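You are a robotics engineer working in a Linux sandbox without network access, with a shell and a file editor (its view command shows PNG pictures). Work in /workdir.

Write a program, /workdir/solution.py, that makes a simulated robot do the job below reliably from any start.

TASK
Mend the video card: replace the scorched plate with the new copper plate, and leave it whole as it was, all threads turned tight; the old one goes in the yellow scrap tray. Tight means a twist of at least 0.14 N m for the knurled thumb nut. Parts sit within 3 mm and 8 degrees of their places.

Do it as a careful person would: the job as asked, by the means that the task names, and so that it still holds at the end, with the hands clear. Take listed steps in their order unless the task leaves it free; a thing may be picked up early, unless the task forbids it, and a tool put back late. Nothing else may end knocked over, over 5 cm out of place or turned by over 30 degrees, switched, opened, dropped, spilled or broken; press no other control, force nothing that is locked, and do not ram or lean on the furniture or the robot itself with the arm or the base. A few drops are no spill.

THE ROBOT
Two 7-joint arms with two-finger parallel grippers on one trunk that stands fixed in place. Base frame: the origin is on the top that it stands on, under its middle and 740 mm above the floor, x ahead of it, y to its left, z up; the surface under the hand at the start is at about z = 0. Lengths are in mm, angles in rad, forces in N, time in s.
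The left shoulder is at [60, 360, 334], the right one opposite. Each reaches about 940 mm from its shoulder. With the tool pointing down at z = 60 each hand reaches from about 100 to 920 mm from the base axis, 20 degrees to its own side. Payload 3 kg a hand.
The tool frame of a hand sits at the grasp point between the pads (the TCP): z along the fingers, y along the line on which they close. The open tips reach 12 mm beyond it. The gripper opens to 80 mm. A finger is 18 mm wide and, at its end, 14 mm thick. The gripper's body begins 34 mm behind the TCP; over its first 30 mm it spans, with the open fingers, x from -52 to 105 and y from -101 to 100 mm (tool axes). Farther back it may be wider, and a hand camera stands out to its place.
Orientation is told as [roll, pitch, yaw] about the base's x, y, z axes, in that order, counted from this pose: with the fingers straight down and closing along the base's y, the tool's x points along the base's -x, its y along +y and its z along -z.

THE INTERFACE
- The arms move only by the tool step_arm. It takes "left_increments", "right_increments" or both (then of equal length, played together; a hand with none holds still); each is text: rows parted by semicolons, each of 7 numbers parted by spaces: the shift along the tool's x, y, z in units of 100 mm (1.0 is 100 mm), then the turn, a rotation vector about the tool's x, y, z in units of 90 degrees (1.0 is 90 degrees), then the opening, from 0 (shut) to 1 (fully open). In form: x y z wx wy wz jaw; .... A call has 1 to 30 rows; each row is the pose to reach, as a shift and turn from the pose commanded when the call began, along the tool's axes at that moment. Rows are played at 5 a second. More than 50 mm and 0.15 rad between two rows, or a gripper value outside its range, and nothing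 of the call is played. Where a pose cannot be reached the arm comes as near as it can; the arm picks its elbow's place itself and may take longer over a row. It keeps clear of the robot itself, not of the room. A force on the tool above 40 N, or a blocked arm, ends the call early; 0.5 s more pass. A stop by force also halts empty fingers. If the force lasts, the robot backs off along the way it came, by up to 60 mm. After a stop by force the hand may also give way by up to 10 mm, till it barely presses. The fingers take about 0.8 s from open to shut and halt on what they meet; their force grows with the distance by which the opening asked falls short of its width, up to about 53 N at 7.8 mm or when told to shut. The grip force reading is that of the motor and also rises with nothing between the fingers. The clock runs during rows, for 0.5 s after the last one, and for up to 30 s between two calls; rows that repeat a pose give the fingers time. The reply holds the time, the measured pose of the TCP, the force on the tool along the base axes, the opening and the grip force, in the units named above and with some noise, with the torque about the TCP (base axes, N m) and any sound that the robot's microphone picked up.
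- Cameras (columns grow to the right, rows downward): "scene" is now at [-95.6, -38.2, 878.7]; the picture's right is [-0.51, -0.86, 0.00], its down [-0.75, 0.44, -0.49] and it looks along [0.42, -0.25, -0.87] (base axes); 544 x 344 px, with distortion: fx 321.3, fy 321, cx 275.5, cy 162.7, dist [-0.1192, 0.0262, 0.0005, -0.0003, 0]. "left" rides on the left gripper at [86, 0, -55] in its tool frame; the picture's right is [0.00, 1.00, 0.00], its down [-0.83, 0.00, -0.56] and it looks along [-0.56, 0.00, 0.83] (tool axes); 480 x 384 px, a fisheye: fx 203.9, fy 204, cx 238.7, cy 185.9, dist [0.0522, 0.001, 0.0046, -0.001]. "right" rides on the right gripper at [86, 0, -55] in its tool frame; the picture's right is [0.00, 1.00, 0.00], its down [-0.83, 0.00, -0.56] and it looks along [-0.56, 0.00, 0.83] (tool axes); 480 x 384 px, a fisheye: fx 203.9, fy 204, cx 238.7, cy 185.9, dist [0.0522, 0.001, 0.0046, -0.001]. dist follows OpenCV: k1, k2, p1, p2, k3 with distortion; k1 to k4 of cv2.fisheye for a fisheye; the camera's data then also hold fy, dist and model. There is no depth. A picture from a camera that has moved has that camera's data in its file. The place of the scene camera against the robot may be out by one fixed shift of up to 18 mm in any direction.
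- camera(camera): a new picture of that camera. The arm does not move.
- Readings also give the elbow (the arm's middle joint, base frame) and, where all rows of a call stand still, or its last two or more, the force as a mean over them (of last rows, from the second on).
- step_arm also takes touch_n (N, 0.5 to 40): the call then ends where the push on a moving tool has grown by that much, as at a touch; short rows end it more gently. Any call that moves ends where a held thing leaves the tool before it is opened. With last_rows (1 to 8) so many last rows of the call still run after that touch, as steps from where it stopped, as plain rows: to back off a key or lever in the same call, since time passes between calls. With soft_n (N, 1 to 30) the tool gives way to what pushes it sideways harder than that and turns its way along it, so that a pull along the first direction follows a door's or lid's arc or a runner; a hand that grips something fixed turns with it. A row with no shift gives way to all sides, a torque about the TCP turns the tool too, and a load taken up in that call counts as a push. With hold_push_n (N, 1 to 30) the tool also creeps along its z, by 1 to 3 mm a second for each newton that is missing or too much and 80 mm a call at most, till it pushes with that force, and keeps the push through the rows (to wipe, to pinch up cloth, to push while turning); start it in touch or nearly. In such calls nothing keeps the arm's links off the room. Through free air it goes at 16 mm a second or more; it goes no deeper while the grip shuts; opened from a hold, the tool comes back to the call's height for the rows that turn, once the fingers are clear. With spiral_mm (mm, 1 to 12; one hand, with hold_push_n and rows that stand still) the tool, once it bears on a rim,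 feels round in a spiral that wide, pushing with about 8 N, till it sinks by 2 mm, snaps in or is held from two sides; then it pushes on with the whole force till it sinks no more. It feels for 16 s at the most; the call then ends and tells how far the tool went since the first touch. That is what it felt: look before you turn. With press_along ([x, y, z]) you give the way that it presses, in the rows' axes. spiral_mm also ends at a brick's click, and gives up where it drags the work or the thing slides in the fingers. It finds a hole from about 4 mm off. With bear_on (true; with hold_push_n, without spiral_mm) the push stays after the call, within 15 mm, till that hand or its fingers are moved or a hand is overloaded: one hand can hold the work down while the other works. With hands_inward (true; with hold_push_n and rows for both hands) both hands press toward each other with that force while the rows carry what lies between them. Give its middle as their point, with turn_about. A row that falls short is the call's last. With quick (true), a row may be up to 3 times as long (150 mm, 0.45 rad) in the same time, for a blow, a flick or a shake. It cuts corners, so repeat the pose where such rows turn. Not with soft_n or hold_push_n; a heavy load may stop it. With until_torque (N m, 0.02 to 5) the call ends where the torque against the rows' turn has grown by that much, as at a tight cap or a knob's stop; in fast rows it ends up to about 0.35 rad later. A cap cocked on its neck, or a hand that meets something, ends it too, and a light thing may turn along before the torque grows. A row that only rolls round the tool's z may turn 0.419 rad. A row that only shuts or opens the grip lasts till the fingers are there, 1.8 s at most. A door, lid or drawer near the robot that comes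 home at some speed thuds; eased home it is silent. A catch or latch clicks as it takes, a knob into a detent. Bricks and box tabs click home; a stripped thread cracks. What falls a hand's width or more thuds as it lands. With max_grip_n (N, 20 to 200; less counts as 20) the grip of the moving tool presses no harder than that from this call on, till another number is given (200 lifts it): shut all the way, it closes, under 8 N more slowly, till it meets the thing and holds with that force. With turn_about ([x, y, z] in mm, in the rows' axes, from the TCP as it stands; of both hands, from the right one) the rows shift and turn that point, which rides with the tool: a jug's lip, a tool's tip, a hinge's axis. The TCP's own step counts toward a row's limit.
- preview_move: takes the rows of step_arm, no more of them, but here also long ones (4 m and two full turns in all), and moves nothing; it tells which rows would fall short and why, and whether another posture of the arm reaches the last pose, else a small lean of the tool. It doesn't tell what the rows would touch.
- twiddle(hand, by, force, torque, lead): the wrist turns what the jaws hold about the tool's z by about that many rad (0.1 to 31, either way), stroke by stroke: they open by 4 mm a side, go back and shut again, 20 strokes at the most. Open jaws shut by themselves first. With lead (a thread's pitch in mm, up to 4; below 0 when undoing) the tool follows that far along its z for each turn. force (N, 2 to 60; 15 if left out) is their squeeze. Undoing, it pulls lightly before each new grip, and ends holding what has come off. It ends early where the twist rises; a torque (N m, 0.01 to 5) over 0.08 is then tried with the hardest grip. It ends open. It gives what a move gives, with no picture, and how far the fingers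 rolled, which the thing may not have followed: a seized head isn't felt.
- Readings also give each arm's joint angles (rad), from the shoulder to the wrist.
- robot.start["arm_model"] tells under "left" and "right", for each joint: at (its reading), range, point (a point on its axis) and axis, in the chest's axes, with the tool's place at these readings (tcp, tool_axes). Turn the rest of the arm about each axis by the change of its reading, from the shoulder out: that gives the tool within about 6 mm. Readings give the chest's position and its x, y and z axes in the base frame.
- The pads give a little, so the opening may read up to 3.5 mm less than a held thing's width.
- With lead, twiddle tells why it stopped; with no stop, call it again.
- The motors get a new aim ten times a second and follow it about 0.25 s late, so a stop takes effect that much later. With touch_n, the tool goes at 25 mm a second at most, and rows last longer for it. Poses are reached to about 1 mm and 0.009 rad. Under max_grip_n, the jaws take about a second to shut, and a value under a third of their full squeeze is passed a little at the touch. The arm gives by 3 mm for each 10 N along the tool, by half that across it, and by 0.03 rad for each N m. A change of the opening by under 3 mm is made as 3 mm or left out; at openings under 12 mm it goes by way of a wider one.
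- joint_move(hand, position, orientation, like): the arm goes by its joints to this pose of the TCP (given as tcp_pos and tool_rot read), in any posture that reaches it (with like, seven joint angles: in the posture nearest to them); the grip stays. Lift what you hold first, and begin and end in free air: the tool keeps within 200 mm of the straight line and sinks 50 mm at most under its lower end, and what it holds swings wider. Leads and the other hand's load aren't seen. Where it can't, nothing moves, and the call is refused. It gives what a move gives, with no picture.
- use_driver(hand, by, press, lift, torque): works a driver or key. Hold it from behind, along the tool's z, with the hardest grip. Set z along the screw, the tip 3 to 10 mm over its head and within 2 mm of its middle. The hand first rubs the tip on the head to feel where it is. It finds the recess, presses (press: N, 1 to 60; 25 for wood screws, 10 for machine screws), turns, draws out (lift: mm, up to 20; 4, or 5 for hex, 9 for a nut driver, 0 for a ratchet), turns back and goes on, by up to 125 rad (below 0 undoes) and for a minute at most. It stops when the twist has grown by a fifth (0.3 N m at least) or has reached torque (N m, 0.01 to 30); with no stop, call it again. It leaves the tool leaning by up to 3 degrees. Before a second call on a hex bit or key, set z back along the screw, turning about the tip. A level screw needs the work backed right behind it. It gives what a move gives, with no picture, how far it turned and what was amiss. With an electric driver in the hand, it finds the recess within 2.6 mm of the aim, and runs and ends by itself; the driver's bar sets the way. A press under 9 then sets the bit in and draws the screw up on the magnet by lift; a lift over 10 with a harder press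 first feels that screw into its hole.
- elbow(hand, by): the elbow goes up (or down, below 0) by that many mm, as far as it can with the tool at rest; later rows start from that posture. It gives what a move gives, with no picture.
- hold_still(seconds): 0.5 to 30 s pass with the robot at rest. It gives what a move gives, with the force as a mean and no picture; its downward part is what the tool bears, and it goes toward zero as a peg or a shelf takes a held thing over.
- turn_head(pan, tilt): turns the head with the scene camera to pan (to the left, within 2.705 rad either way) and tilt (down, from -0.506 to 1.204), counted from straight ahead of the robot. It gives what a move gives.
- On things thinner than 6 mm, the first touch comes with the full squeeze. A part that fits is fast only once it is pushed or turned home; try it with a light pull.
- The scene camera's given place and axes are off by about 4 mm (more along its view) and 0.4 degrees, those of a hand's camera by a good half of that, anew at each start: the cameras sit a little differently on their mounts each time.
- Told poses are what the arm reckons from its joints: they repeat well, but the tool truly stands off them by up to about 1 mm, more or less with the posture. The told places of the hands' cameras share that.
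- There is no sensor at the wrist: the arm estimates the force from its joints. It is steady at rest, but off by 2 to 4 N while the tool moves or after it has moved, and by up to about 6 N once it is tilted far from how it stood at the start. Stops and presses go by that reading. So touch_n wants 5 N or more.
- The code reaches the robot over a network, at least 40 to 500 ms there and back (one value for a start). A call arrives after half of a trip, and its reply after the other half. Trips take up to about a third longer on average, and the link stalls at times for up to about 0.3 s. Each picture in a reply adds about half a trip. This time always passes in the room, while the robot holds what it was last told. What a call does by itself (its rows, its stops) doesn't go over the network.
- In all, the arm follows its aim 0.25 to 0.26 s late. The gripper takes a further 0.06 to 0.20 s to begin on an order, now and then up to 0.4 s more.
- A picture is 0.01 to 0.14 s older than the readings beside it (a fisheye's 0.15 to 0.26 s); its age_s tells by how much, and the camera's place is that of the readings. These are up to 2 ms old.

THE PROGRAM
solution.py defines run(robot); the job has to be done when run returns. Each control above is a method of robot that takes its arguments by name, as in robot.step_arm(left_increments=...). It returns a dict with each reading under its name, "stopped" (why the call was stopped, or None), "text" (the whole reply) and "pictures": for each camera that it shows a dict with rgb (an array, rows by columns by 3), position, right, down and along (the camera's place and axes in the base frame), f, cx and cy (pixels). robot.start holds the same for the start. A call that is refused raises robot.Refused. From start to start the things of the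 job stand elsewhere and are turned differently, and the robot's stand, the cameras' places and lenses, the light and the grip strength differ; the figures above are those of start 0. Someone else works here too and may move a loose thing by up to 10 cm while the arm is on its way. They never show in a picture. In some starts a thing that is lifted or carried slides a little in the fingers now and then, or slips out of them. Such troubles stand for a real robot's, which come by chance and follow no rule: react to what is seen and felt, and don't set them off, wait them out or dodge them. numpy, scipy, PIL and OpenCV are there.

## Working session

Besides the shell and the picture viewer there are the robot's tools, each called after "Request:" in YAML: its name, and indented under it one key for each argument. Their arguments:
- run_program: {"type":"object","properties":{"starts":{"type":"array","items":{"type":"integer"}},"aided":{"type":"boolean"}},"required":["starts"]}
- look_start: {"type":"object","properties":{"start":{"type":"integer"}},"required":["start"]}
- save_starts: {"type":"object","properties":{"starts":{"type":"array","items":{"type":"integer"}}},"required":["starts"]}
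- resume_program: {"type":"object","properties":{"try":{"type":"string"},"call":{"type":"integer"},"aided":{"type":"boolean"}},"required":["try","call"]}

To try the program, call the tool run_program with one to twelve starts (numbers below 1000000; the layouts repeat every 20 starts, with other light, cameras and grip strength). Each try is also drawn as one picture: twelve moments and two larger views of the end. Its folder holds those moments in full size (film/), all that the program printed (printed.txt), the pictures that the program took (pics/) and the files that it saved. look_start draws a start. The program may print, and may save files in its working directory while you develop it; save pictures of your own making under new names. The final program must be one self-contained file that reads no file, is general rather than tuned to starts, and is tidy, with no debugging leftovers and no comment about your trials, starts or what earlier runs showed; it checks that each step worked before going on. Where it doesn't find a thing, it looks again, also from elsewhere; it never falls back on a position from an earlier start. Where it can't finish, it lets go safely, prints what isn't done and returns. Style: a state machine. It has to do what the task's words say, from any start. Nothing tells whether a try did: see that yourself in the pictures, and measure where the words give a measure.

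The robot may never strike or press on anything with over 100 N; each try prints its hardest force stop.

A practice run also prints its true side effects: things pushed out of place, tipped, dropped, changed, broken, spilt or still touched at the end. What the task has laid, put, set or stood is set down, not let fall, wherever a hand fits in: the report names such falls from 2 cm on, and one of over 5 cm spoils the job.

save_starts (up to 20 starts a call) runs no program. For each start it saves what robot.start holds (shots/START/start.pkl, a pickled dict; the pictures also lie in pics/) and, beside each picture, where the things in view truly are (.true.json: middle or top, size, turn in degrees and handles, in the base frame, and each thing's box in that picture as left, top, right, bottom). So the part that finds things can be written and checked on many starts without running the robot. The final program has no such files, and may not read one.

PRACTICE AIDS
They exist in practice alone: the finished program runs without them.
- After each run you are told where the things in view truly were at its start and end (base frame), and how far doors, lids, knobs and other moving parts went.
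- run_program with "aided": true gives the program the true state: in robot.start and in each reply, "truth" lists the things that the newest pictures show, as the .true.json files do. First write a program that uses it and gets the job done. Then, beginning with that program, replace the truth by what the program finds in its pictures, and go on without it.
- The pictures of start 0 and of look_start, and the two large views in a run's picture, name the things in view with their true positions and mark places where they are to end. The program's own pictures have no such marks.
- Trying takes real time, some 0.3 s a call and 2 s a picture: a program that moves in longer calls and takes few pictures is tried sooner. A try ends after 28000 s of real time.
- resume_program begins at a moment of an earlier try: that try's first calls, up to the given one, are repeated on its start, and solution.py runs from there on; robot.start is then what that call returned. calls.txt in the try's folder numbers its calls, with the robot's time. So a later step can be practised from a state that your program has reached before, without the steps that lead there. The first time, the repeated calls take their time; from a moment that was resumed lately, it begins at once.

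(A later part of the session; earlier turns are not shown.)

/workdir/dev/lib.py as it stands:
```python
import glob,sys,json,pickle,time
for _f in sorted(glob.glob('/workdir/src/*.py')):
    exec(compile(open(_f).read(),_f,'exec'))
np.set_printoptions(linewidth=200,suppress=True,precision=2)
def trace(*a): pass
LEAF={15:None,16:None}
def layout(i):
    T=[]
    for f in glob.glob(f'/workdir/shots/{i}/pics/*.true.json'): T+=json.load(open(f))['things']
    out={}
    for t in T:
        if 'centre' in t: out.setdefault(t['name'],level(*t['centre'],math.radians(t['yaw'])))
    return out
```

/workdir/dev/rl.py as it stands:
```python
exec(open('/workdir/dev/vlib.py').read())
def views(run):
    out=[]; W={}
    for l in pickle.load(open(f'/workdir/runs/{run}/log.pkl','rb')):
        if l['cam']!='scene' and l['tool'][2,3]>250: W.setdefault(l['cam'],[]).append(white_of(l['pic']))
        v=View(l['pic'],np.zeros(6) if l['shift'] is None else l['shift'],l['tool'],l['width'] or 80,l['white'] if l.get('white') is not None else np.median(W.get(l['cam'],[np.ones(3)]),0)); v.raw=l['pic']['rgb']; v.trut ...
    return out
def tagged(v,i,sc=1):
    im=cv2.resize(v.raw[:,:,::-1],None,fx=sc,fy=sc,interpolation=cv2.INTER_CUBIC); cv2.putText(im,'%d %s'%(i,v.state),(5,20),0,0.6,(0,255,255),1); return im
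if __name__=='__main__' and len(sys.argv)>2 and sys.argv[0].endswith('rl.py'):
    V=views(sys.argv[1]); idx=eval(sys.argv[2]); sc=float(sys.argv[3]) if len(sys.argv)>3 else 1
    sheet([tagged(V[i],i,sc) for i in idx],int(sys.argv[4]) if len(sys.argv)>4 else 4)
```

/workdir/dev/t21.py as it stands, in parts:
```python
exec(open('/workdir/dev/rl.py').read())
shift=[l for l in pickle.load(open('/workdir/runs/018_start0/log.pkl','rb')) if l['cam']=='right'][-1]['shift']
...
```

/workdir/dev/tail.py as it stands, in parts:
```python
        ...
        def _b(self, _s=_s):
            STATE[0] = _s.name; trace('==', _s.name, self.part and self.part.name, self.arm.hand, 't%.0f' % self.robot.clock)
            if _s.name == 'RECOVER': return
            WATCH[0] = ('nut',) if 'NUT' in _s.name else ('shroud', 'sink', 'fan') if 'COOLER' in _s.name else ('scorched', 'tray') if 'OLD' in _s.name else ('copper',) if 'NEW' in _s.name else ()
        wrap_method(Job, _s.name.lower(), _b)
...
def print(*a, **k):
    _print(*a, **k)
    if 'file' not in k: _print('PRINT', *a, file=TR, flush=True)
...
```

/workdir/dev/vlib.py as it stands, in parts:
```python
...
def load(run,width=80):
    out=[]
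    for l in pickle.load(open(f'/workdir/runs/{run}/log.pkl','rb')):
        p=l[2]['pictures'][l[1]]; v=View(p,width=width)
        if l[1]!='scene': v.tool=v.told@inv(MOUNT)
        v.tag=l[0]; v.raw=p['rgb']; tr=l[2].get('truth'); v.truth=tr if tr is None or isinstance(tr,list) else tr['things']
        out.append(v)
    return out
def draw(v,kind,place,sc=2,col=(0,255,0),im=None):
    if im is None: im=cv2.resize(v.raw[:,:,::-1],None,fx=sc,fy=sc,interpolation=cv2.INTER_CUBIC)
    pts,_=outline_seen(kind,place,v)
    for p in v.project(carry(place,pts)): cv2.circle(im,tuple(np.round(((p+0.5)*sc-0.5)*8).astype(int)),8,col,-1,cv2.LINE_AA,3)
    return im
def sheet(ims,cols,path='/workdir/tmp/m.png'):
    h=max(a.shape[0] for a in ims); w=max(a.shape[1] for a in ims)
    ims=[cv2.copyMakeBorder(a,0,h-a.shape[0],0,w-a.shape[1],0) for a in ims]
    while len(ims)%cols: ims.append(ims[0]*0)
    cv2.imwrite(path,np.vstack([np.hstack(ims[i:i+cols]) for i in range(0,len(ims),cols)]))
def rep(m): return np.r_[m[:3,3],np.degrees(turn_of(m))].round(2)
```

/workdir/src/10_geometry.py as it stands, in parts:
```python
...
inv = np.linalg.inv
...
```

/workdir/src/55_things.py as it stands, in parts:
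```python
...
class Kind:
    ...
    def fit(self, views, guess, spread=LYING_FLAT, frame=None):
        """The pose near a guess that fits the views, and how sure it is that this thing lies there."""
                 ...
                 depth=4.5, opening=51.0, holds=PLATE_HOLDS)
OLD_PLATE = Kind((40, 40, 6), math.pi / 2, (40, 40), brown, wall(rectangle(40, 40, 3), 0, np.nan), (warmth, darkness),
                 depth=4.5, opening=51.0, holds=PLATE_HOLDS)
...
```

```bash
cd /workdir; sed -n 47,92p runs/022_start5/trace.txt | cut -c1-330; grep -n "UNDO_NUT" -A34 runs/022_start0/trace.txt | cut -c1-250 | head -75
```

```text
== UNDO_NUT first nut left t57
  plans 6 1.4s [-0.16  0.15  1.31  2.72 -0.36  0.41 -3.49] slack 19.8
   #38 t62 l joint_move  [191.3, 48.2, 110.9] [-0.019, 0.071, -1.658] F [-0.6, -0.4, -1.5] Mz -0.03 w 79.9 ([0.047, -0.208, 1.246, 2.857, 0.431, 0.464, -0.775], 'dev 0.02') 
   #39 t66 l joint_move  [190.8, 18.4, 108.5] [-0.071, -0.023, 2.964] F [-2.3, -2.2, -1.0] Mz -0.14 w 79.9 ([-0.049, -0.033, 1.272, 2.787, 0.037, 0.438, -2.131], 'dev 0.02') 
   #40 t68 l joint_move  [195.5, -16.4, 114.8] [0.0, 0.005, 1.311] F [-1.0, -3.4, -1.1] Mz 0.0 w 79.9 ([-0.19, 0.175, 1.328, 2.714, -0.422, 0.414, -3.449], 'dev 0.06') 
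   #42 t70 l rows3  [194.9, -15.7, 110.3] [0.0, 0.003, 1.311] F [-0.1, -2.1, 1.0] Mz 0.18 w 37.6  
   #43 picture 9 nut [195.0, 156.0, 64.0] y-90.0 t0; nut [195.0, -16.0, 64.0] y-90.0 t0
  fit NUT 1 [194.28 -16.21  76.    -0.    -0.   -89.76] q1.00 moved [ 0.1  -0.61 -0.   -0.    0.    0.  ]
   #44 t72 l rows1  [194.8, -15.7, 97.5] [0.0, 0.003, 1.311] F [-0.8, -4.9, 0.3] Mz 0.14 w 37.6  
   #45 t75 l rows9 {'touch_n': 7} [195.1, -15.9, 67.6] [0.0, 0.003, 1.311] F [1.2, -4.3, -1.4] Mz 0.15 w 37.6  
   #46 t78 l rows12 {'max_grip_n': 45} [195.1, -15.8, 68.1] [0.002, 0.004, -1.042] F [1.4, -3.6, -0.1] Mz 0.06 w 19.3  
   #47 t82 l rows12  [195.8, -16.2, 68.3] [0.003, 0.002, 1.303] F [-0.2, -2.2, 0.8] Mz -0.15 w 32.2  
   #48 t86 l rows12 {'max_grip_n': 45} [194.7, -15.9, 68.9] [0.004, 0.002, -1.042] F [-0.9, -3.0, -0.8] Mz -0.05 w 19.1  
   #49 t89 l rows12  [195.2, -15.8, 69.1] [-0.003, 0.004, 1.305] F [1.3, -2.8, -0.5] Mz 0.0 w 32.0  
   #50 t93 l rows12 {'max_grip_n': 45} [194.9, -16.1, 69.6] [-0.002, 0.001, -1.04] F [-1.0, -3.2, -0.1] Mz -0.01 w 19.1  
   #51 t96 l rows12  [195.3, -16.3, 69.0] [-0.004, 0.0, 1.309] F [0.9, -1.8, -1.4] Mz -0.06 w 32.0  
   #52 t100 l rows12 {'max_grip_n': 45} [194.8, -15.5, 69.3] [-0.003, 0.0, -1.039] F [-1.5, 2.8, -0.5] Mz -0.04 w 18.7  
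   #53 t104 l rows12  [194.9, -15.7, 69.4] [0.0, 0.0, 1.307] F [-0.9, -3.5, -0.6] Mz 0.09 w 31.9  
   #54 t107 l rows12 {'max_grip_n': 45} [194.8, -15.8, 70.1] [0.002, 0.002, -1.043] F [-0.6, -1.2, -0.4] Mz -0.03 w 18.5  
   #55 t111 l rows12  [194.9, -15.7, 70.2] [0.0, 0.0, 1.305] F [0.0, -1.8, -0.5] Mz -0.07 w 31.7  
   #56 t115 l rows12 {'max_grip_n': 45} [195.1, -15.9, 70.6] [0.001, 0.0, -1.04] F [0.9, -3.3, -1.3] Mz -0.1 w 18.5  
   #57 t118 l rows12  [194.9, -16.0, 70.6] [0.004, 0.003, 1.307] F [0.3, -3.1, -2.4] Mz -0.06 w 32.6  
   #58 t122 l rows12 {'max_grip_n': 45} [194.6, -15.6, 71.3] [-0.002, 0.003, -1.033] F [-1.8, 1.5, 5.4] Mz 0.01 w 18.5  
   #59 t126 l rows12  [194.5, -16.0, 71.1] [-0.005, 0.003, 1.306] F [-1.9, -4.0, -2.6] Mz 0.07 w 32.6  
   #60 t129 l rows12 {'max_grip_n': 45} [194.8, -15.9, 71.6] [-0.002, 0.004, -1.041] F [-0.6, -5.1, -1.6] Mz -0.07 w 18.5  
   #61 t133 l rows12  [194.8, -16.6, 70.7] [0.004, 0.002, 1.307] F [0.5, -3.8, -1.0] Mz -0.09 w 32.6  
   #62 t136 l rows12 {'max_grip_n': 45} [194.6, -15.3, 72.4] [0.003, 0.002, -1.042] F [0.2, -0.4, 2.5] Mz -0.09 w 18.5  
   #63 t140 l rows12  [194.7, -16.0, 71.3] [0.0, 0.0, 1.306] F [-0.7, -3.8, -0.9] Mz 0.01 w 32.6  
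   #64 t144 l rows12 {'max_grip_n': 45} [194.9, -15.8, 71.8] [-0.002, -0.004, -1.044] F [0.5, -2.0, -2.6] Mz -0.11 w 18.5  
   #65 t146 l rows6 {'touch_n': 12} [195.1, -15.8, 77.3] [-0.002, -0.004, -1.046] F [-1.1, -2.2, -2.8] Mz -0.28 w 18.5  
   #66 t147 l rows1  [195.0, -15.8, 72.0] [-0.002, -0.006, -1.046] F [-2.4, -2.4, -2.0] Mz 0.0 w 18.5  
   #67 t151 l rows12  [194.9, -16.2, 72.3] [0.002, 0.002, 1.306] F [-0.3, -1.6, -0.5] Mz 0.01 w 32.6  
== PARK_NUT first nut left t151
  plans 4 0.4s [ 0.19 -0.23  1.07  2.88  0.31  0.54 -0.61] slack 21.5
  plans 27 2.7s [-0.01 -0.51  1.41  2.89  1.03  0.59 -1.13] slack 17.4
   #68 t156 l rows2  [194.7, -16.2, 114.3] [0.0, 0.002, 1.314] F [-0.8, -2.1, -0.4] Mz -0.03 w 32.6  
  plans 6 1.1s [-0.25  0.24  1.36  2.7  -0.55  0.45 -3.09] slack 22.0
   #69 t158 l joint_move  [194.8, -15.9, 115.0] [0.0, 0.0, 1.578] F [-2.6, -2.7, -2.0] Mz -0.2 w 32.6 ([-0.264, 0.258, 1.374, 2.7, -0.597, 0.461, -3.054], 'dev 0.04') 
   #71 t161 l rows3  [194.8, -15.9, 114.0] [0.0, 0.0, 1.576] F [-2.4, -1.8, -1.6] Mz -0.16 w 38.5  
   #72 picture 10 nut [195.0, 156.0, 64.0] y-90.0 t0; nut [195.0, -16.0, 68.0] y8.0 t0
  fit NUT 1 [194.38 -15.57  80.38   0.    -0.   -89.76] q0.94 moved [-0.54 -0.5   0.    0.    0.   -0.  ]
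   #73 t162 l rows1  [194.5, -16.4, 102.4] [0.0, 0.0, 1.576] F [-0.5, -3.3, -1.2] Mz 0.15 w 38.5  
   #74 t165 l rows9 {'touch_n': 7} [194.4, -15.8, 72.4] [0.0, 0.0, 1.576] F [-0.4, -1.4, 1.0] Mz 0.12 w 38.5  
   #75 t167 l rows3  [195.2, -15.9, 72.7] [0.0, 0.0, 1.576] F [0.2, -1.4, -0.1] Mz 0.0 w 38.5  
   #76 t168 l rows3 {'max_grip_n': 200} [194.8, -16.0, 72.7] [0.0, 0.002, 1.575] F [-1.2, -1.9, 0.1] Mz -0.03 w 19.8  
   #77 t170 l rows6 {'touch_n': 14} [194.8, -15.9, 72.7] [0.0, 0.002, 1.576] F [-0.2, -1.4, -0.1] Mz -0.03 w 19.8  stopped in row 2 (left hand): the force on the tool changed by as much as was asked; the commanded pose now lies on the row's line, as far along as the tool got
61:== UNDO_NUT first nut right t82
62-  plans 16 0.8s [-1.46  0.18  1.56  2.81  2.76 -0.46  1.11] slack 3.0
63-   #51 t86 r joint_move  [314.8, -195.4, 134.4] [-0.209, -0.087, 1.885] F [0.0, -0.6, 0.2] Mz -0.07 w 80.0 ([-1.031, -0.136, 1.367, 2.702, -2.431, -0.326, 0.953], 'dev 0.05') 
64-   #52 t88 r joint_move  [349.6, -118.4, 141.2] [-0.384, -0.134, 1.691] F [-0.3, 0.3, -0.6] Mz 0.07 w 80.0 ([-0.885, -0.192, 1.365, 2.728, -1.827, -0.164, 0.714], 'dev 0.07') 
65-   #53 t89 r joint_move  [372.5, -69.8, 152.3] [-0.485, -0.174, 1.466] F [0.5, -0.4, 0.6] Mz 0.03 w 80.0 ([-0.787, -0.225, 1.429, 2.709, -1.414, 0.005, 0.679], 'dev 0.02') 
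66-   #54 t91 r joint_move  [374.2, -47.5, 157.9] [-0.494, -0.187, 1.218] F [0.4, -1.4, 0.7] Mz 0.09 w 80.0 ([-0.668, -0.272, 1.468, 2.716, -0.874, 0.157, 0.52], 'dev 0.02') 
67-   #55 t93 r joint_move  [350.0, -40.1, 153.2] [-0.429, -0.157, 0.962] F [-0.3, -0.9, 1.3] Mz -0.14 w 80.0 ([-0.552, -0.312, 1.508, 2.714, -0.389, 0.323, 0.412], 'dev 0.00') 
68-   #56 t94 r joint_move  [296.6, -37.7, 138.1] [-0.297, -0.072, 0.73] F [0.4, 0.2, 1.4] Mz -0.21 w 80.0 ([-0.428, -0.347, 1.541, 2.717, 0.101, 0.482, 0.295], 'dev 0.01') 
69-   #57 t96 r joint_move  [365.6, -68.2, 144.1] [0.115, -0.143, -0.134] F [0.2, -0.3, 1.4] Mz -0.2 w 80.0 ([-0.635, -0.236, 1.541, 2.735, 0.623, 0.291, 0.464], 'dev 0.02') 
70-   #58 t98 r joint_move  [428.1, -158.6, 147.8] [0.351, 0.026, -1.03] F [0.9, -0.8, 1.0] Mz 0.03 w 80.0 ([-0.824, -0.105, 1.529, 2.761, 1.115, 0.073, 0.654], 'dev 0.06') 
71-   #59 t100 r joint_move  [427.0, -283.1, 135.4] [0.316, 0.218, -1.951] F [-0.5, 0.2, 0.1] Mz -0.08 w 80.0 ([-1.04, -0.087, 1.548, 2.775, 1.71, -0.03, 0.792], 'dev 0.05') 
72-   #60 t101 r joint_move  [348.6, -370.0, 115.0] [0.129, 0.192, -2.908] F [0.7, -0.5, 1.2] Mz -0.09 w 80.0 ([-1.131, 0.052, 1.417, 2.773, 2.306, -0.257, 0.864], 'dev 0.14') 
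73-   #61 t103 r joint_move  [245.6, -366.5, 114.7] [0.054, -0.077, 2.491] F [-0.1, -0.1, -0.3] Mz -0.18 w 80.0 ([-1.468, 0.182, 1.571, 2.812, 2.752, -0.454, 1.121], 'dev 0.01') 
74-   #63 t105 r rows3  [245.9, -366.9, 110.2] [0.054, -0.079, 2.492] F [-0.7, -0.3, 0.9] Mz -0.17 w 37.8  
75-   #64 picture 9 nut [245.0, -194.0, 64.0] y-90.0 t0; nut [245.0, -366.0, 64.0] y-90.0 t0
76-  fit NUT 1 [ 245.96 -366.73   76.     -0.      0.    -89.71] q0.97 moved [-0.18 -0.23 -0.    0.   -0.    0.  ]
77-   #65 t106 r rows1  [245.8, -367.0, 98.4] [0.052, -0.08, 2.492] F [-0.2, 0.4, 0.2] Mz -0.15 w 37.8  
78-   #66 t109 r rows9 {'touch_n': 7} [245.8, -366.9, 68.4] [-0.002, 0.0, 2.491] F [-0.3, -0.2, -0.4] Mz -0.07 w 37.8  
79-   #67 t112 r rows6 {'max_grip_n': 45} [245.8, -364.8, 68.6] [-0.002, 0.002, -2.223] F [-0.6, 5.9, -3.2] Mz -0.2 w 19.8  
80-   #68 t115 r rows6  [245.9, -367.2, 68.0] [0.003, 0.0, 2.48] F [0.8, -0.2, 0.4] Mz -0.3 w 31.8  
81-   #69 t117 r rows6 {'max_grip_n': 45} [245.8, -364.9, 67.8] [-0.002, 0.002, -2.225] F [-1.0, 8.4, 0.6] Mz -0.04 w 19.8  
82-   #70 t121 r rows6  [245.9, -367.2, 68.0] [0.004, 0.0, 2.478] F [0.0, 0.9, 0.6] Mz -0.04 w 31.8  
83-   #71 t123 r rows6 {'max_grip_n': 45} [245.7, -365.1, 68.8] [0.004, -0.002, -2.223] F [-3.5, 2.1, -2.8] Mz -0.11 w 19.8  
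84-   #72 t126 r rows6  [246.5, -366.8, 68.7] [-0.002, -0.002, 2.475] F [0.8, 0.0, 0.9] Mz -0.09 w 31.8  
85-   #73 t129 r rows6 {'max_grip_n': 45} [245.8, -364.6, 68.8] [-0.001, 0.0, -2.218] F [-2.0, 9.8, 4.9] Mz -0.06 w 19.8  
86-   #74 t132 r rows6  [246.5, -366.4, 69.1] [0.002, 0.004, 2.482] F [-1.1, -0.3, 0.7] Mz -0.06 w 31.8  
87-   #75 t134 r rows6 {'max_grip_n': 45} [245.8, -364.9, 68.7] [0.002, 0.004, -2.222] F [-4.8, 5.1, 2.7] Mz -0.15 w 19.8  
88-   #76 t137 r rows6  [246.6, -365.9, 69.6] [0.0, -0.002, 2.479] F [-0.7, 0.2, 0.1] Mz -0.09 w 31.8  
89-   #77 t140 r rows6 {'max_grip_n': 45} [245.7, -365.0, 69.6] [0.0, -0.003, -2.22] F [-3.2, 4.3, 0.4] Mz -0.02 w 19.8  
90-   #78 t142 r rows6  [246.4, -367.0, 69.5] [-0.001, 0.002, 2.48] F [0.0, -0.4, 0.5] Mz -0.06 w 31.8  
91-   #79 t145 r rows6 {'max_grip_n': 45} [245.9, -364.3, 69.4] [-0.002, 0.003, -2.218] F [-1.1, 8.3, -0.1] Mz -0.19 w 19.8  
92-   #80 t148 r rows6  [246.2, -366.9, 69.8] [0.0, 0.002, 2.475] F [0.4, -0.5, 0.4] Mz -0.03 w 31.8  
93-   #81 t151 r rows6 {'max_grip_n': 45} [245.8, -364.5, 69.8] [-0.002, 0.003, -2.22] F [-0.6, 9.2, 1.4] Mz -0.17 w 19.8  
94-   #82 t153 r rows6  [246.4, -366.9, 70.1] [0.0, -0.002, 2.475] F [-0.1, -0.4, 0.2] Mz -0.03 w 31.8  
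95-   #83 t156 r rows6 {'max_grip_n': 45} [245.9, -364.6, 69.8] [0.0, -0.002, -2.218] F [-0.6, 8.0, 0.1] Mz -0.12 w 19.8  
--
155:== UNDO_NUT second nut right t286
156-   #136 t288 r rows3  [361.4, -395.5, 115.3] [0.0, -0.12, 2.103] F [-0.5, 0.0, -0.4] Mz -0.07 w 38.0  
157-  plans 41 3.6s [-0.35  0.18  1.21  2.68  2.72 -0.43  1.23] slack 3.0
158-   #137 t293 r joint_move  [323.4, -273.0, 118.5] [-0.016, -0.056, 2.627] F [-0.9, -1.0, -0.1] Mz -0.06 w 38.0 ([-0.667, 0.274, 1.063, 2.56, 2.749, -0.499, 1.25], 'dev 0.02') 
159-   #138 t295 r joint_move  [245.0, -194.8, 114.7] [0.0, 0.001, -3.135] F [-0.5, -0.9, -0.1] Mz -0.23 w 38.0 ([-0.367, 0.192, 1.236, 2.683, 2.695, -0.433, 1.265], 'dev 0.03') 
160-   #140 t296 r rows3  [245.6, -194.8, 110.0] [0.0, 0.0, -3.138] F [-0.2, 0.1, 0.2] Mz -0.18 w 38.0  
161-   #141 picture 13 nut [245.0, -194.0, 64.0] y-90.0 t0; nut [361.0, -394.0, 12.0] y-78.0 t0
162-  fit NUT 1 [ 245.87 -195.02   76.     -0.      0.    -89.71] q1.00 moved [ 0.11  0.56 -0.    0.   -0.    0.  ]
163-   #142 t298 r rows1  [245.6, -194.9, 97.9] [-0.002, -0.002, -3.138] F [0.0, -1.0, 0.3] Mz -0.16 w 38.0  
164-   #143 t301 r rows9 {'touch_n': 7} [245.4, -195.0, 68.1] [0.0, -0.002, -3.138] F [-1.3, -2.0, 0.3] Mz -0.14 w 38.0  
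165-   #144 t305 r rows12 {'max_grip_n': 45} [244.5, -194.5, 68.5] [0.002, 0.002, 0.792] F [-5.6, 3.7, -0.2] Mz -0.22 w 20.0  
166-   #145 t309 r rows12  [246.0, -194.7, 68.6] [0.004, 0.003, -3.142] F [-0.4, -1.6, -0.6] Mz -0.07 w 32.0  
167-   #146 t313 r rows12 {'max_grip_n': 45} [244.3, -194.6, 69.0] [0.003, 0.003, 0.797] F [-7.3, 3.1, 7.6] Mz -0.06 w 20.0  
168-   #147 t317 r rows12  [244.9, -194.7, 69.1] [0.003, 0.0, 3.138] F [0.2, -1.3, -0.6] Mz -0.16 w 32.0  
169-   #148 t321 r rows12 {'max_grip_n': 45} [244.6, -194.4, 69.6] [0.002, 0.002, 0.785] F [-2.6, -1.0, -0.4] Mz -0.06 w 20.0  
170-   #149 t324 r rows12  [245.4, -194.9, 69.3] [0.0, 0.002, 3.138] F [-1.2, -0.3, 0.1] Mz -0.2 w 32.0  
171-   #150 t328 r rows12 {'max_grip_n': 45} [244.3, -194.5, 69.7] [0.002, 0.003, 0.794] F [-2.9, 1.8, -0.9] Mz -0.17 w 20.0  
172-   #151 t332 r rows12  [245.6, -195.1, 69.5] [0.0, 0.0, 3.137] F [-0.6, -0.1, 0.7] Mz -0.09 w 32.0  
173-   #152 t336 r rows12 {'max_grip_n': 45} [244.1, -194.8, 69.7] [0.004, 0.004, 0.789] F [-4.9, -1.5, 0.6] Mz -0.35 w 19.9  
174-   #153 t340 r rows12  [245.9, -194.7, 70.4] [0.004, 0.002, 3.136] F [-0.7, -0.5, 0.0] Mz 0.13 w 31.9  
175-   #154 t343 r rows12 {'max_grip_n': 45} [244.3, -194.7, 70.5] [0.004, 0.002, 0.787] F [-7.4, 0.5, 2.0] Mz -0.13 w 19.8  
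176-   #155 t348 r rows12  [245.8, -195.1, 70.7] [0.002, 0.002, 3.14] F [0.1, -0.8, 1.2] Mz -0.26 w 31.8  
177-   #156 t352 r rows12 {'max_grip_n': 45} [244.0, -194.9, 71.3] [0.0, 0.0, 0.794] F [-4.6, -2.9, -0.6] Mz -0.24 w 19.6  
178-   #157 t355 r rows12  [245.6, -194.8, 70.9] [-0.002, 0.0, 3.136] F [-0.8, -0.8, 1.0] Mz -0.05 w 31.5  
179-   #158 t359 r rows12 {'max_grip_n': 45} [244.3, -194.7, 71.3] [-0.002, 0.004, 0.794] F [-4.1, 0.8, -0.1] Mz -0.18 w 19.4  
180-   #159 t363 r rows12  [245.4, -194.7, 71.7] [0.005, 0.002, 3.138] F [-0.8, 0.2, -0.1] Mz -0.04 w 32.5  
181-   #160 t367 r rows12 {'max_grip_n': 45} [244.4, -194.3, 72.1] [0.003, 0.001, 0.792] F [-3.7, 2.1, 2.6] Mz -0.3 w 19.1  
182-   #161 t370 r rows12  [245.3, -194.8, 71.5] [0.003, 0.004, 3.134] F [0.0, -0.1, 0.4] Mz -0.08 w 32.1  
183-   #162 t374 r rows12 {'max_grip_n': 45} [244.4, -194.9, 71.8] [0.0, 0.002, 0.799] F [-4.9, -0.3, 0.7] Mz -0.19 w 18.7  
184-   #163 t376 r rows6 {'touch_n': 12} [245.1, -195.1, 76.9] [0.0, 0.0, 0.792] F [-1.6, -0.6, -0.2] Mz -0.13 w 18.7  
185-   #164 t378 r rows1  [244.9, -194.5, 74.2] [-0.002, 0.002, 0.792] F [-3.8, 0.2, 14.9] Mz -0.07 w 18.6  
186-   #165 t381 r rows12  [245.1, -194.6, 72.3] [0.002, -0.002, 3.138] F [-0.4, -0.8, -0.2] Mz -0.1 w 31.6  
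187-== PARK_NUT second nut right t381
188-   #166 t382 r rows2  [244.8, -195.4, 114.6] [0.004, 0.0, -3.134] F [-1.3, -0.7, -0.3] Mz -0.04 w 31.6  
189-  plans 0 8.6s
```

```bash
cd /workdir; grep -n "FIT_NEW" -A200 runs/022_start0/trace.txt | grep -v joint_move | cut -c1-250 | head -60; python3 dev/rl.py 022_start0 "[27,28,29,31,34,18]" 1.3 3
```

```text
297:== FIT_NEW_PLATE copper plate right t546
298-   #254 t548 r rows4  [363.8, -568.6, 115.5] [-0.002, 0.201, 1.569] F [-0.9, -1.0, -1.3] Mz -0.15 w 50.9  
299-  plans 10 1.5s [-2.27  0.37  1.71  2.87  2.39 -0.52 -0.25] slack 0.7
309-   #264 preview right hand would fall short: row 2, 3, 4, 5, 6, 7, 8, 9, 10, 11, 12, 13, 14, 15, 16, 17, 18, 19, 20, 21 (row 2: the arm would meet the robot's body; short by 19.0 mm and 0.035 rad; another posture of the arm reaches the last pose)
314-   #269 preview right hand would fall short: row 2, 3, 4, 5, 6, 7, 8, 9, 10, 11, 12, 13, 14, 15, 16, 17, 18, 19, 20, 21 (row 2: the arm would meet the robot's body; short by 19.0 mm and 0.035 rad; another posture of the arm reaches the last pose)
328-   #284 t602 r rows5  [192.9, -497.2, 54.5] [-0.002, 0.201, 0.4] F [0.0, -0.6, -0.6] Mz -0.15 w 50.9  
329-   #285 picture 27 copper [193.0, -496.0, 16.0] y-67.0 t0
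330-  fit NEW_PLATE 1 [ 195.17 -496.5    19.      0.     -0.     23.36] q0.89 moved [ 2.02  0.14  0.    0.   -0.    0.53]
331-   #286 t604 r rows1  [195.0, -496.6, 42.2] [-0.003, 0.201, 0.408] F [-0.8, -0.5, -0.4] Mz -0.13 w 50.9  
332-   #287 t605 r rows5 {'touch_n': 7} [195.0, -496.3, 28.4] [-0.003, 0.201, 0.408] F [-0.9, -1.2, 1.3] Mz -0.06 w 50.9  
333-   #288 t608 r rows3 {'max_grip_n': 200} [195.1, -496.3, 28.4] [-0.003, 0.201, 0.408] F [-0.8, -1.3, 1.5] Mz -0.07 w 38.9  
334-   #289 t610 r rows6 {'touch_n': 14} [195.5, -496.4, 53.2] [-0.003, 0.201, 0.408] F [-1.2, -0.6, -0.4] Mz -0.11 w 38.9  
335-   #290 picture 28 copper [194.0, -497.0, 41.0] y-67.0 t0
336-  fit NEW_PLATE 1 [ 195.47 -496.44   43.14   -0.     -0.82   23.41] q0.13 moved [-0.03 -0.   -0.66  0.   -0.8  -0.  ]
337-  slide inf [ -1.86   0.     9.21   0.   168.48   0.  ]
338-PRINT Trouble at "fit the copper plate": the copper plate slid in the fingers.
339-== RECOVER copper plate right t610
340-  plans 13 0.3s [ 0.34  0.43 -1.15  2.83 -2.33 -0.28  1.15] slack 10.3
341-   #292 t616 r rows19  [332.0, -455.6, 53.7] [-0.002, 0.201, 1.574] F [-2.2, -0.8, -0.8] Mz -0.14 w 38.9  
342-   #293 t618 r rows6 {'touch_n': 6} [332.1, -455.4, 24.6] [-0.002, 0.201, 1.572] F [-1.3, -0.9, -0.1] Mz -0.12 w 38.9  
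343-   #294 t620 r rows11 {'touch_n': 6} [331.8, -455.4, 15.2] [-0.002, 0.201, 1.572] F [-1.2, -0.4, 1.9] Mz -0.09 w 38.9  stopped in row 6 (right hand): the force on the tool changed by as much as was asked; the commanded pose now lies on the row's 
344-   #295 t622 r rows3  [331.7, -455.4, 15.1] [-0.002, 0.201, 1.572] F [-1.4, -0.4, 0.5] Mz -0.11 w 50.9  
345-   #296 t624 r rows6  [331.9, -455.5, 42.0] [-0.002, 0.201, 1.574] F [-0.3, -2.0, 0.1] Mz -0.16 w 50.9  
346-   #297 picture 29 copper [332.0, -457.0, 3.0] y0.0 t0
347-  fit NEW_PLATE 1 [ 332.96 -457.26    6.     -0.      0.     90.6 ] q0.79 moved [-1.85 -1.14  0.    0.    0.    0.51]
348:== FIT_NEW_PLATE copper plate right t624
349-   #298 t626 r rows4  [331.7, -455.4, 114.7] [-0.004, 0.199, 1.573] F [-0.7, -1.3, 0.0] Mz -0.13 w 50.9  
350-  plans 18 2.2s [ 0.38  0.23 -0.84  2.54 -2.75 -0.48 -2.37] slack 3.0
354-   #303 t638 r rows6  [332.9, -456.8, 40.1] [0.002, -0.004, -1.559] F [-0.8, -1.1, -0.8] Mz 0.02 w 50.9  
355-   #304 picture 30 copper [332.0, -457.0, 3.0] y0.0 t0
356-  fit NEW_PLATE 1 [ 333.04 -458.97    6.     -0.      0.     90.42] q0.86 moved [-1.71 -0.06  0.   -0.   -0.   -0.17]
357-   #305 t640 r rows1  [333.0, -458.4, 27.8] [0.002, -0.004, -1.559] F [-1.9, -1.0, 0.5] Mz -0.05 w 50.9  
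358-   #306 t642 r rows5 {'touch_n': 7} [333.1, -458.9, 13.7] [0.002, -0.004, -1.559] F [-0.8, -1.3, 0.8] Mz -0.04 w 50.9  
359-   #307 t643 r rows3 {'max_grip_n': 200} [333.2, -458.9, 13.7] [0.002, -0.003, -1.565] F [-1.1, -1.1, 1.3] Mz -0.07 w 38.9  
360-   #308 t646 r rows9 {'touch_n': 14} [332.7, -458.9, 51.2] [0.002, -0.003, -1.565] F [-0.2, -1.3, -0.5] Mz -0.19 w 38.9  
361-   #309 picture 31 copper [333.0, -457.0, 41.0] y0.0 t0
362-  fit NEW_PLATE 1 [ 332.71 -458.92   44.      0.23   -0.41   90.33] q0.04 moved [ 0.05 -0.    0.5   0.   -0.41  0.  ]
363-  slide inf [ -0.05   0.     7.7  180.    -0.    -0.27]
364-PRINT Trouble at "fit the copper plate": the copper plate slid in the fingers.
365-== RECOVER copper plate right t646
366-  plans 17 0.3s [ 0.06  0.38 -0.57  2.56 -2.47 -0.32 -2.7 ] slack 11.5
367-   #311 t649 r rows5  [331.6, -455.6, 51.3] [0.002, -0.003, -1.565] F [-0.1, -1.8, -1.3] Mz -0.16 w 38.9  
368-   #312 t651 r rows6 {'touch_n': 6} [331.2, -455.2, 23.9] [0.003, -0.003, -1.565] F [-1.0, -1.2, -0.7] Mz -0.09 w 38.9  
369-   #313 t653 r rows11 {'touch_n': 6} [332.0, -455.1, 16.3] [0.002, -0.003, -1.565] F [-0.5, -2.3, 0.5] Mz -0.08 w 38.9  stopped in row 5 (right hand): the force on the tool changed by as much as was asked; the commanded pose now lies on the row's
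370-   #314 t654 r rows3  [332.0, -455.1, 16.3] [0.002, -0.003, -1.565] F [-0.8, -2.0, 0.3] Mz -0.08 w 50.9  
371-   #315 t656 r rows6  [331.7, -454.9, 43.2] [0.002, -0.003, -1.565] F [-1.2, -1.5, -1.0] Mz -0.27 w 50.9  
372-   #316 picture 32 copper [332.0, -453.0, 3.0] y0.0 t0
373-  fit NEW_PLATE 1 [ 332.96 -455.07    6.      0.     -0.     90.58] q0.95 moved [ 0.09 -0.94  0.   -0.   -0.    0.25]
374:== FIT_NEW_PLATE copper plate right t656
375-   #317 t659 r rows4  [331.2, -455.3, 115.1] [0.003, -0.002, -1.565] F [-1.2, -1.2, -0.6] Mz -0.15 w 50.9  
376-  plans 17 2.2s [ 0.33  0.22 -0.77  2.54 -2.8  -0.47  0.83] slack 3.0
381-   #323 t672 r rows6  [332.9, -454.6, 39.9] [-0.002, 0.002, 1.581] F [-1.4, -0.9, 0.1] Mz -0.02 w 50.9  
382-   #324 picture 33 copper [332.0, -453.0, 3.0] y0.0 t0
383-  fit NEW_PLATE 1 [ 333.27 -453.59    6.      0.     -0.     90.54] q0.66 moved [ 1.48 -0.33  0.    0.   -0.   -0.04]
384-   #325 t674 r rows1  [333.5, -453.6, 27.9] [-0.002, 0.002, 1.583] F [-1.9, -1.9, -0.5] Mz 0.02 w 50.9  
385-   #326 t676 r rows5 {'touch_n': 7} [333.2, -453.8, 13.9] [-0.002, 0.002, 1.581] F [-0.8, -0.6, 1.0] Mz 0.03 w 50.9  
386-   #327 t678 r rows3 {'max_grip_n': 200} [333.2, -453.8, 14.0] [0.0, 0.002, 1.581] F [-0.8, -0.7, 1.0] Mz 0.04 w 38.9  
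387-   #328 t680 r rows9 {'touch_n': 14} [333.0, -453.3, 51.6] [0.0, 0.002, 1.581] F [-1.1, -2.1, -2.1] Mz -0.14 w 38.9  
388-   #329 picture 34 copper [333.0, -453.0, 41.0] y1.0 t0
389-  fit NEW_PLATE 1 [ 333.   -453.08   44.02    0.03   -0.03   90.58] q0.08 moved [ 0.01 -0.    0.42 -0.   -0.04  0.  ]
```

View /workdir/tmp/m.png

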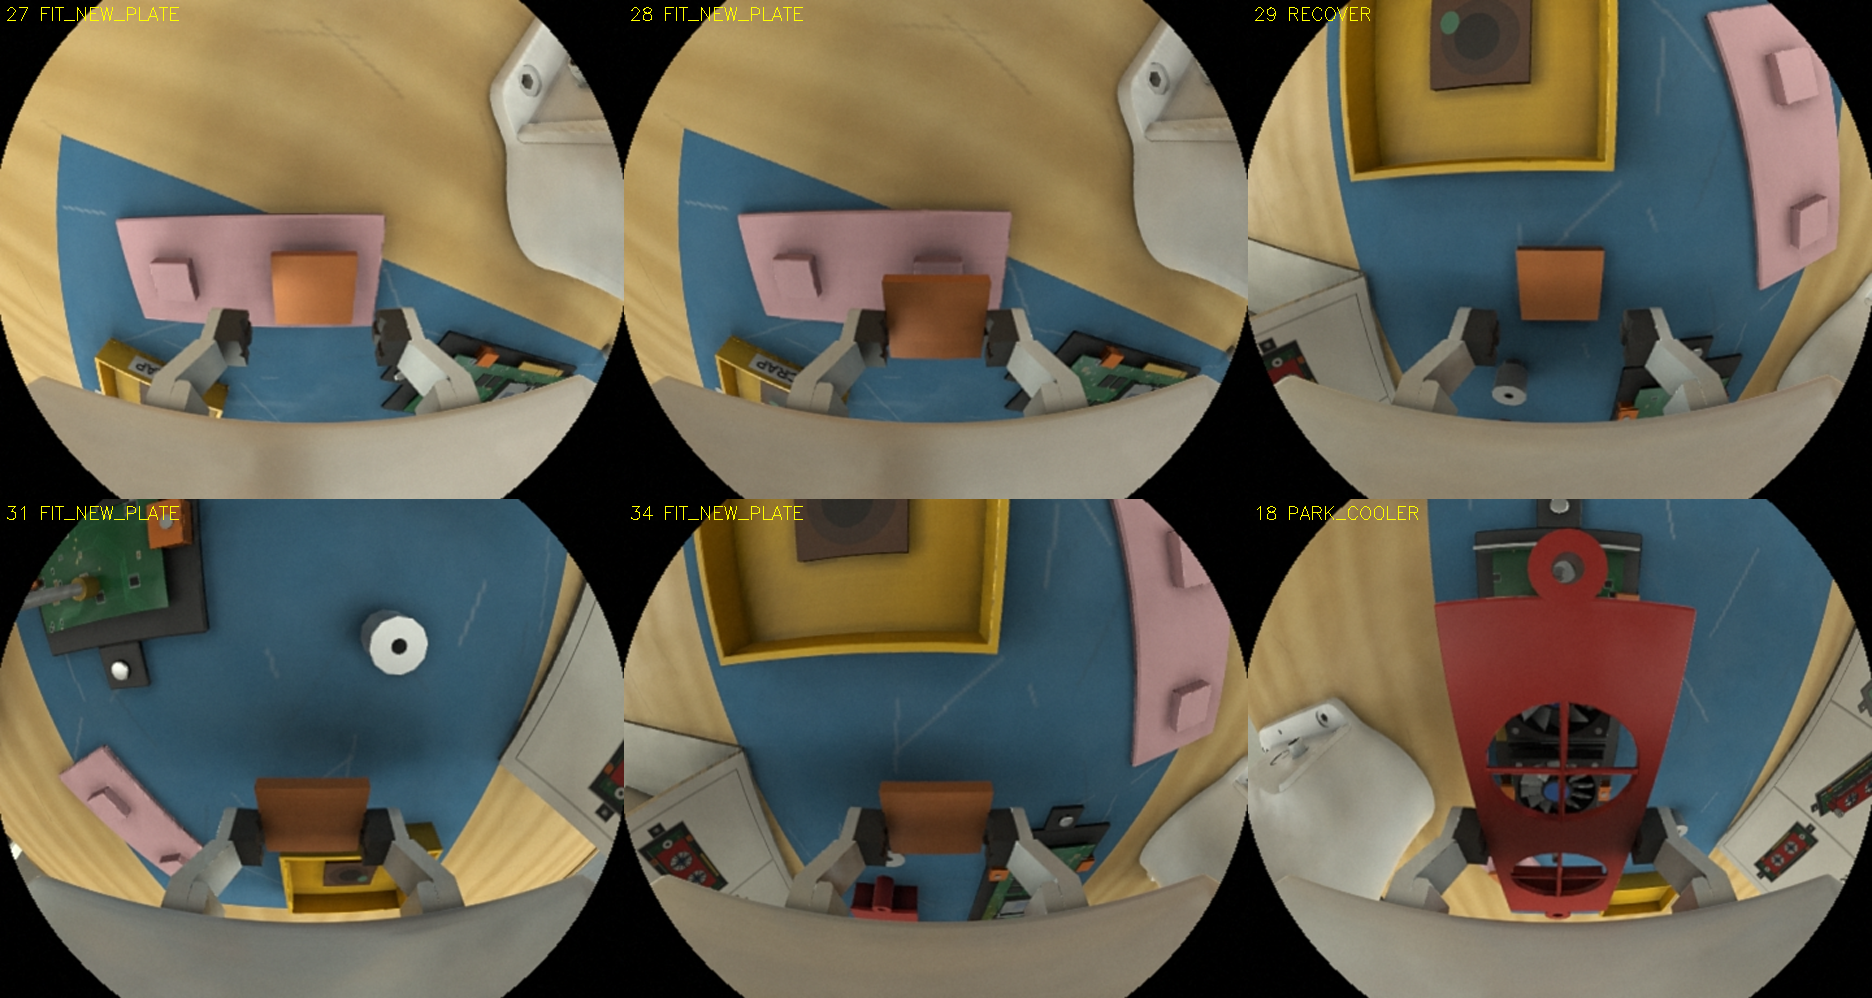

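```bash
cd /workdir; cat dev/vlib.py; ls runs; cat > dev/t22.py <<'E'
exec(open('/workdir/dev/rl.py').read())
V=views('022_start0'); F=pickle.load(open('/workdir/runs/022_start0/fits.pkl','rb'))
ims=[]
for name,n,nv,prior,a,r in F:
    if nv==1 and name in('SHROUD','NEW_PLATE','OLD_PLATE','SINK'):
        v=V[n-1]; kind=globals()[name]
        p,q=kind.fit([v],prior,*a)
        key={'SHROUD':'shroud','NEW_PLATE':'copper','OLD_PLATE':'scorched','SINK':'sink'}[name]
        t=[t for t in v.truth if key in t['name']]
        print(n-1,name,len(a),rep(p),'q%.2f'%q,'moved',rep(inv(prior)@p),t and (t[0]['centre'],t[0]['yaw']))
        if len(a): ims.append(draw(v,kind,p,1.5))
sheet(ims[:6],3)
E
OMP_NUM_THREADS=1 python3 dev/t22.py
```

```text
exec(open('/workdir/dev/lib.py').read())
def mount():
    s=pickle.load(open('/workdir/shots/0/start.pkl','rb'))
    t=pose(s['right_tcp_pos'],Rotation.from_euler('xyz',s['right_tool_rot']).as_rotvec())@FINGERS_DOWN
    return inv(t)@View(s['pictures']['right']).told
MOUNT=mount()
def load(run,width=80):
    out=[]
    for l in pickle.load(open(f'/workdir/runs/{run}/log.pkl','rb')):
        p=l[2]['pictures'][l[1]]; v=View(p,width=width)
        if l[1]!='scene': v.tool=v.told@inv(MOUNT)
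        v.tag=l[0]; v.raw=p['rgb']; tr=l[2].get('truth'); v.truth=tr if tr is None or isinstance(tr,list) else tr['things']
        out.append(v)
    return out
def draw(v,kind,place,sc=2,col=(0,255,0),im=None):
    if im is None: im=cv2.resize(v.raw[:,:,::-1],None,fx=sc,fy=sc,interpolation=cv2.INTER_CUBIC)
    pts,_=outline_seen(kind,place,v)
    for p in v.project(carry(place,pts)): cv2.circle(im,tuple(np.round(((p+0.5)*sc-0.5)*8).astype(int)),8,col,-1,cv2.LINE_AA,3)
    return im
def sheet(ims,cols,path='/workdir/tmp/m.png'):
    h=max(a.shape[0] for a in ims); w=max(a.shape[1] for a in ims)
    ims=[cv2.copyMakeBorder(a,0,h-a.shape[0],0,w-a.shape[1],0) for a in ims]
    while len(ims)%cols: ims.append(ims[0]*0)
    cv2.imwrite(path,np.vstack([np.hstack(ims[i:i+cols]) for i in range(0,len(ims),cols)]))
def rep(m): return np.r_[m[:3,3],np.degrees(turn_of(m))].round(2)
002_start15
003_start4
004_start7
005_start7
006_start7
007_start11
007_start7
008_start11
008_start7
009_start12
009_start5
009_start7
009_start8
010_start18
010_start27
010_start32
011_start32
012_start32
013_start0
013_start11
013_start13
013_start15
013_start16
013_start17
013_start18
013_start19
013_start4
013_start5
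014_start18
015_start4
015_start5
016_start0
016_start13
016_start15
016_start19
016_start4
016_start5
017_start0
017_start15
017_start16
017_start18
018_start0
018_start1
019_start0
020_start0
021_start0
022_start0
022_start5
17 SHROUD 0 [ 246.33 -281.31   52.     -0.     -0.    -89.15] q0.87 moved [ 0.41  0.58  0.   -0.   -0.    0.56] ([246.0, -280.0, 38.0], -90.0)
18 SHROUD 2 [ 246.26 -278.43  108.26    0.78    0.61  -89.32] q0.44 moved [-2.78  0.    3.37  0.    1.   -0.  ] ([247.0, -280.0, 91.0], -90.0)
19 SHROUD 0 [ 377.1  -230.98   29.      0.      0.    -89.96] q1.00 moved [ 0.48  1.19  0.    0.    0.   -0.18] ([376.0, -229.0, 15.0], -90.0)
20 SINK 0 [ 246.22 -280.64   48.     -0.      0.    -89.38] q0.81 moved [-0.27  0.48  0.   -0.   -0.    0.33] ([246.0, -280.0, 30.0], -90.0)
21 SINK 2 [ 246.02 -280.9   104.83   -0.39   -0.22  -89.2 ] q0.78 moved [ 0.26  0.    0.33  0.   -0.39  0.  ] ([246.0, -280.0, 86.0], -90.0)
22 SINK 0 [194.22 -22.08  28.     0.    -0.    29.99] q0.87 moved [-0.32 -1.36  0.    0.   -0.   -0.51] ([193.0, -21.0, 10.0], 30.0)
23 OLD_PLATE 0 [ 246.25 -280.13   20.     -0.      0.    -89.2 ] q0.95 moved [-0.77  0.51  0.   -0.   -0.    0.51] ([245.0, -280.0, 17.0], -90.0)
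24 OLD_PLATE 2 [ 246.16 -279.23   44.11   -0.13    0.23  -89.35] q0.80 moved [-0.01  0.    0.   -0.    0.07  0.  ] ([247.0, -279.0, 41.0], -90.0)
26 OLD_PLATE 0 [ 364.66 -568.61   10.     -0.08   -0.08  -90.21] q0.90 moved [ 0.45  1.06  0.   -0.   -0.   -0.11] ([364.0, -569.0, 7.0], -90.0)
27 NEW_PLATE 0 [ 195.17 -496.5    19.      0.     -0.     23.36] q0.89 moved [ 2.02  0.14  0.    0.   -0.    0.53] ([193.0, -496.0, 16.0], -67.0)
28 NEW_PLATE 2 [ 195.47 -496.44   43.14   -0.     -0.82   23.41] q0.13 moved [-0.03 -0.   -0.66  0.   -0.8  -0.  ] ([194.0, -497.0, 41.0], -67.0)
29 NEW_PLATE 0 [ 332.96 -457.26    6.     -0.      0.     90.6 ] q0.79 moved [-1.85 -1.14  0.    0.    0.    0.51] ([332.0, -457.0, 3.0], 0.0)
30 NEW_PLATE 0 [ 333.04 -458.97    6.     -0.      0.     90.42] q0.86 moved [-1.71 -0.06  0.   -0.   -0.   -0.17] ([332.0, -457.0, 3.0], 0.0)
31 NEW_PLATE 2 [ 332.71 -458.92   44.      0.23   -0.41   90.33] q0.04 moved [ 0.05 -0.    0.5   0.   -0.41  0.  ] ([333.0, -457.0, 41.0], 0.0)
32 NEW_PLATE 0 [ 332.96 -455.07    6.      0.     -0.     90.58] q0.95 moved [ 0.09 -0.94  0.   -0.   -0.    0.25] ([332.0, -453.0, 3.0], 0.0)
33 NEW_PLATE 0 [ 333.27 -453.59    6.      0.     -0.     90.54] q0.66 moved [ 1.48 -0.33  0.    0.   -0.   -0.04] ([332.0, -453.0, 3.0], 0.0)
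34 NEW_PLATE 2 [ 333.   -453.08   44.02    0.03   -0.03   90.58] q0.08 moved [ 0.01 -0.    0.42 -0.   -0.04  0.  ] ([333.0, -453.0, 41.0], 1.0)
35 NEW_PLATE 0 [ 333.21 -454.98    6.     -0.      0.     90.59] q0.73 moved [ 0.31 -0.6   0.    0.    0.    0.41] ([333.0, -455.0, 3.0], 0.0)
36 NEW_PLATE 0 [ 333.84 -455.03    6.      0.     -0.     90.73] q0.60 moved [-0.06 -0.63  0.   -0.   -0.    0.14] ([333.0, -455.0, 3.0], 0.0)
37 NEW_PLATE 2 [ 333.51 -455.45   44.11   -0.24    0.15   90.7 ] q0.14 moved [-0.02 -0.    0.31 -0.    0.25  0.  ] ([334.0, -455.0, 41.0], 1.0)
38 NEW_PLATE 0 [ 333.37 -455.47    6.      0.     -0.     90.64] q0.78 moved [-0.03 -1.15  0.    0.   -0.    0.45] ([332.0, -455.0, 3.0], 0.0)
```

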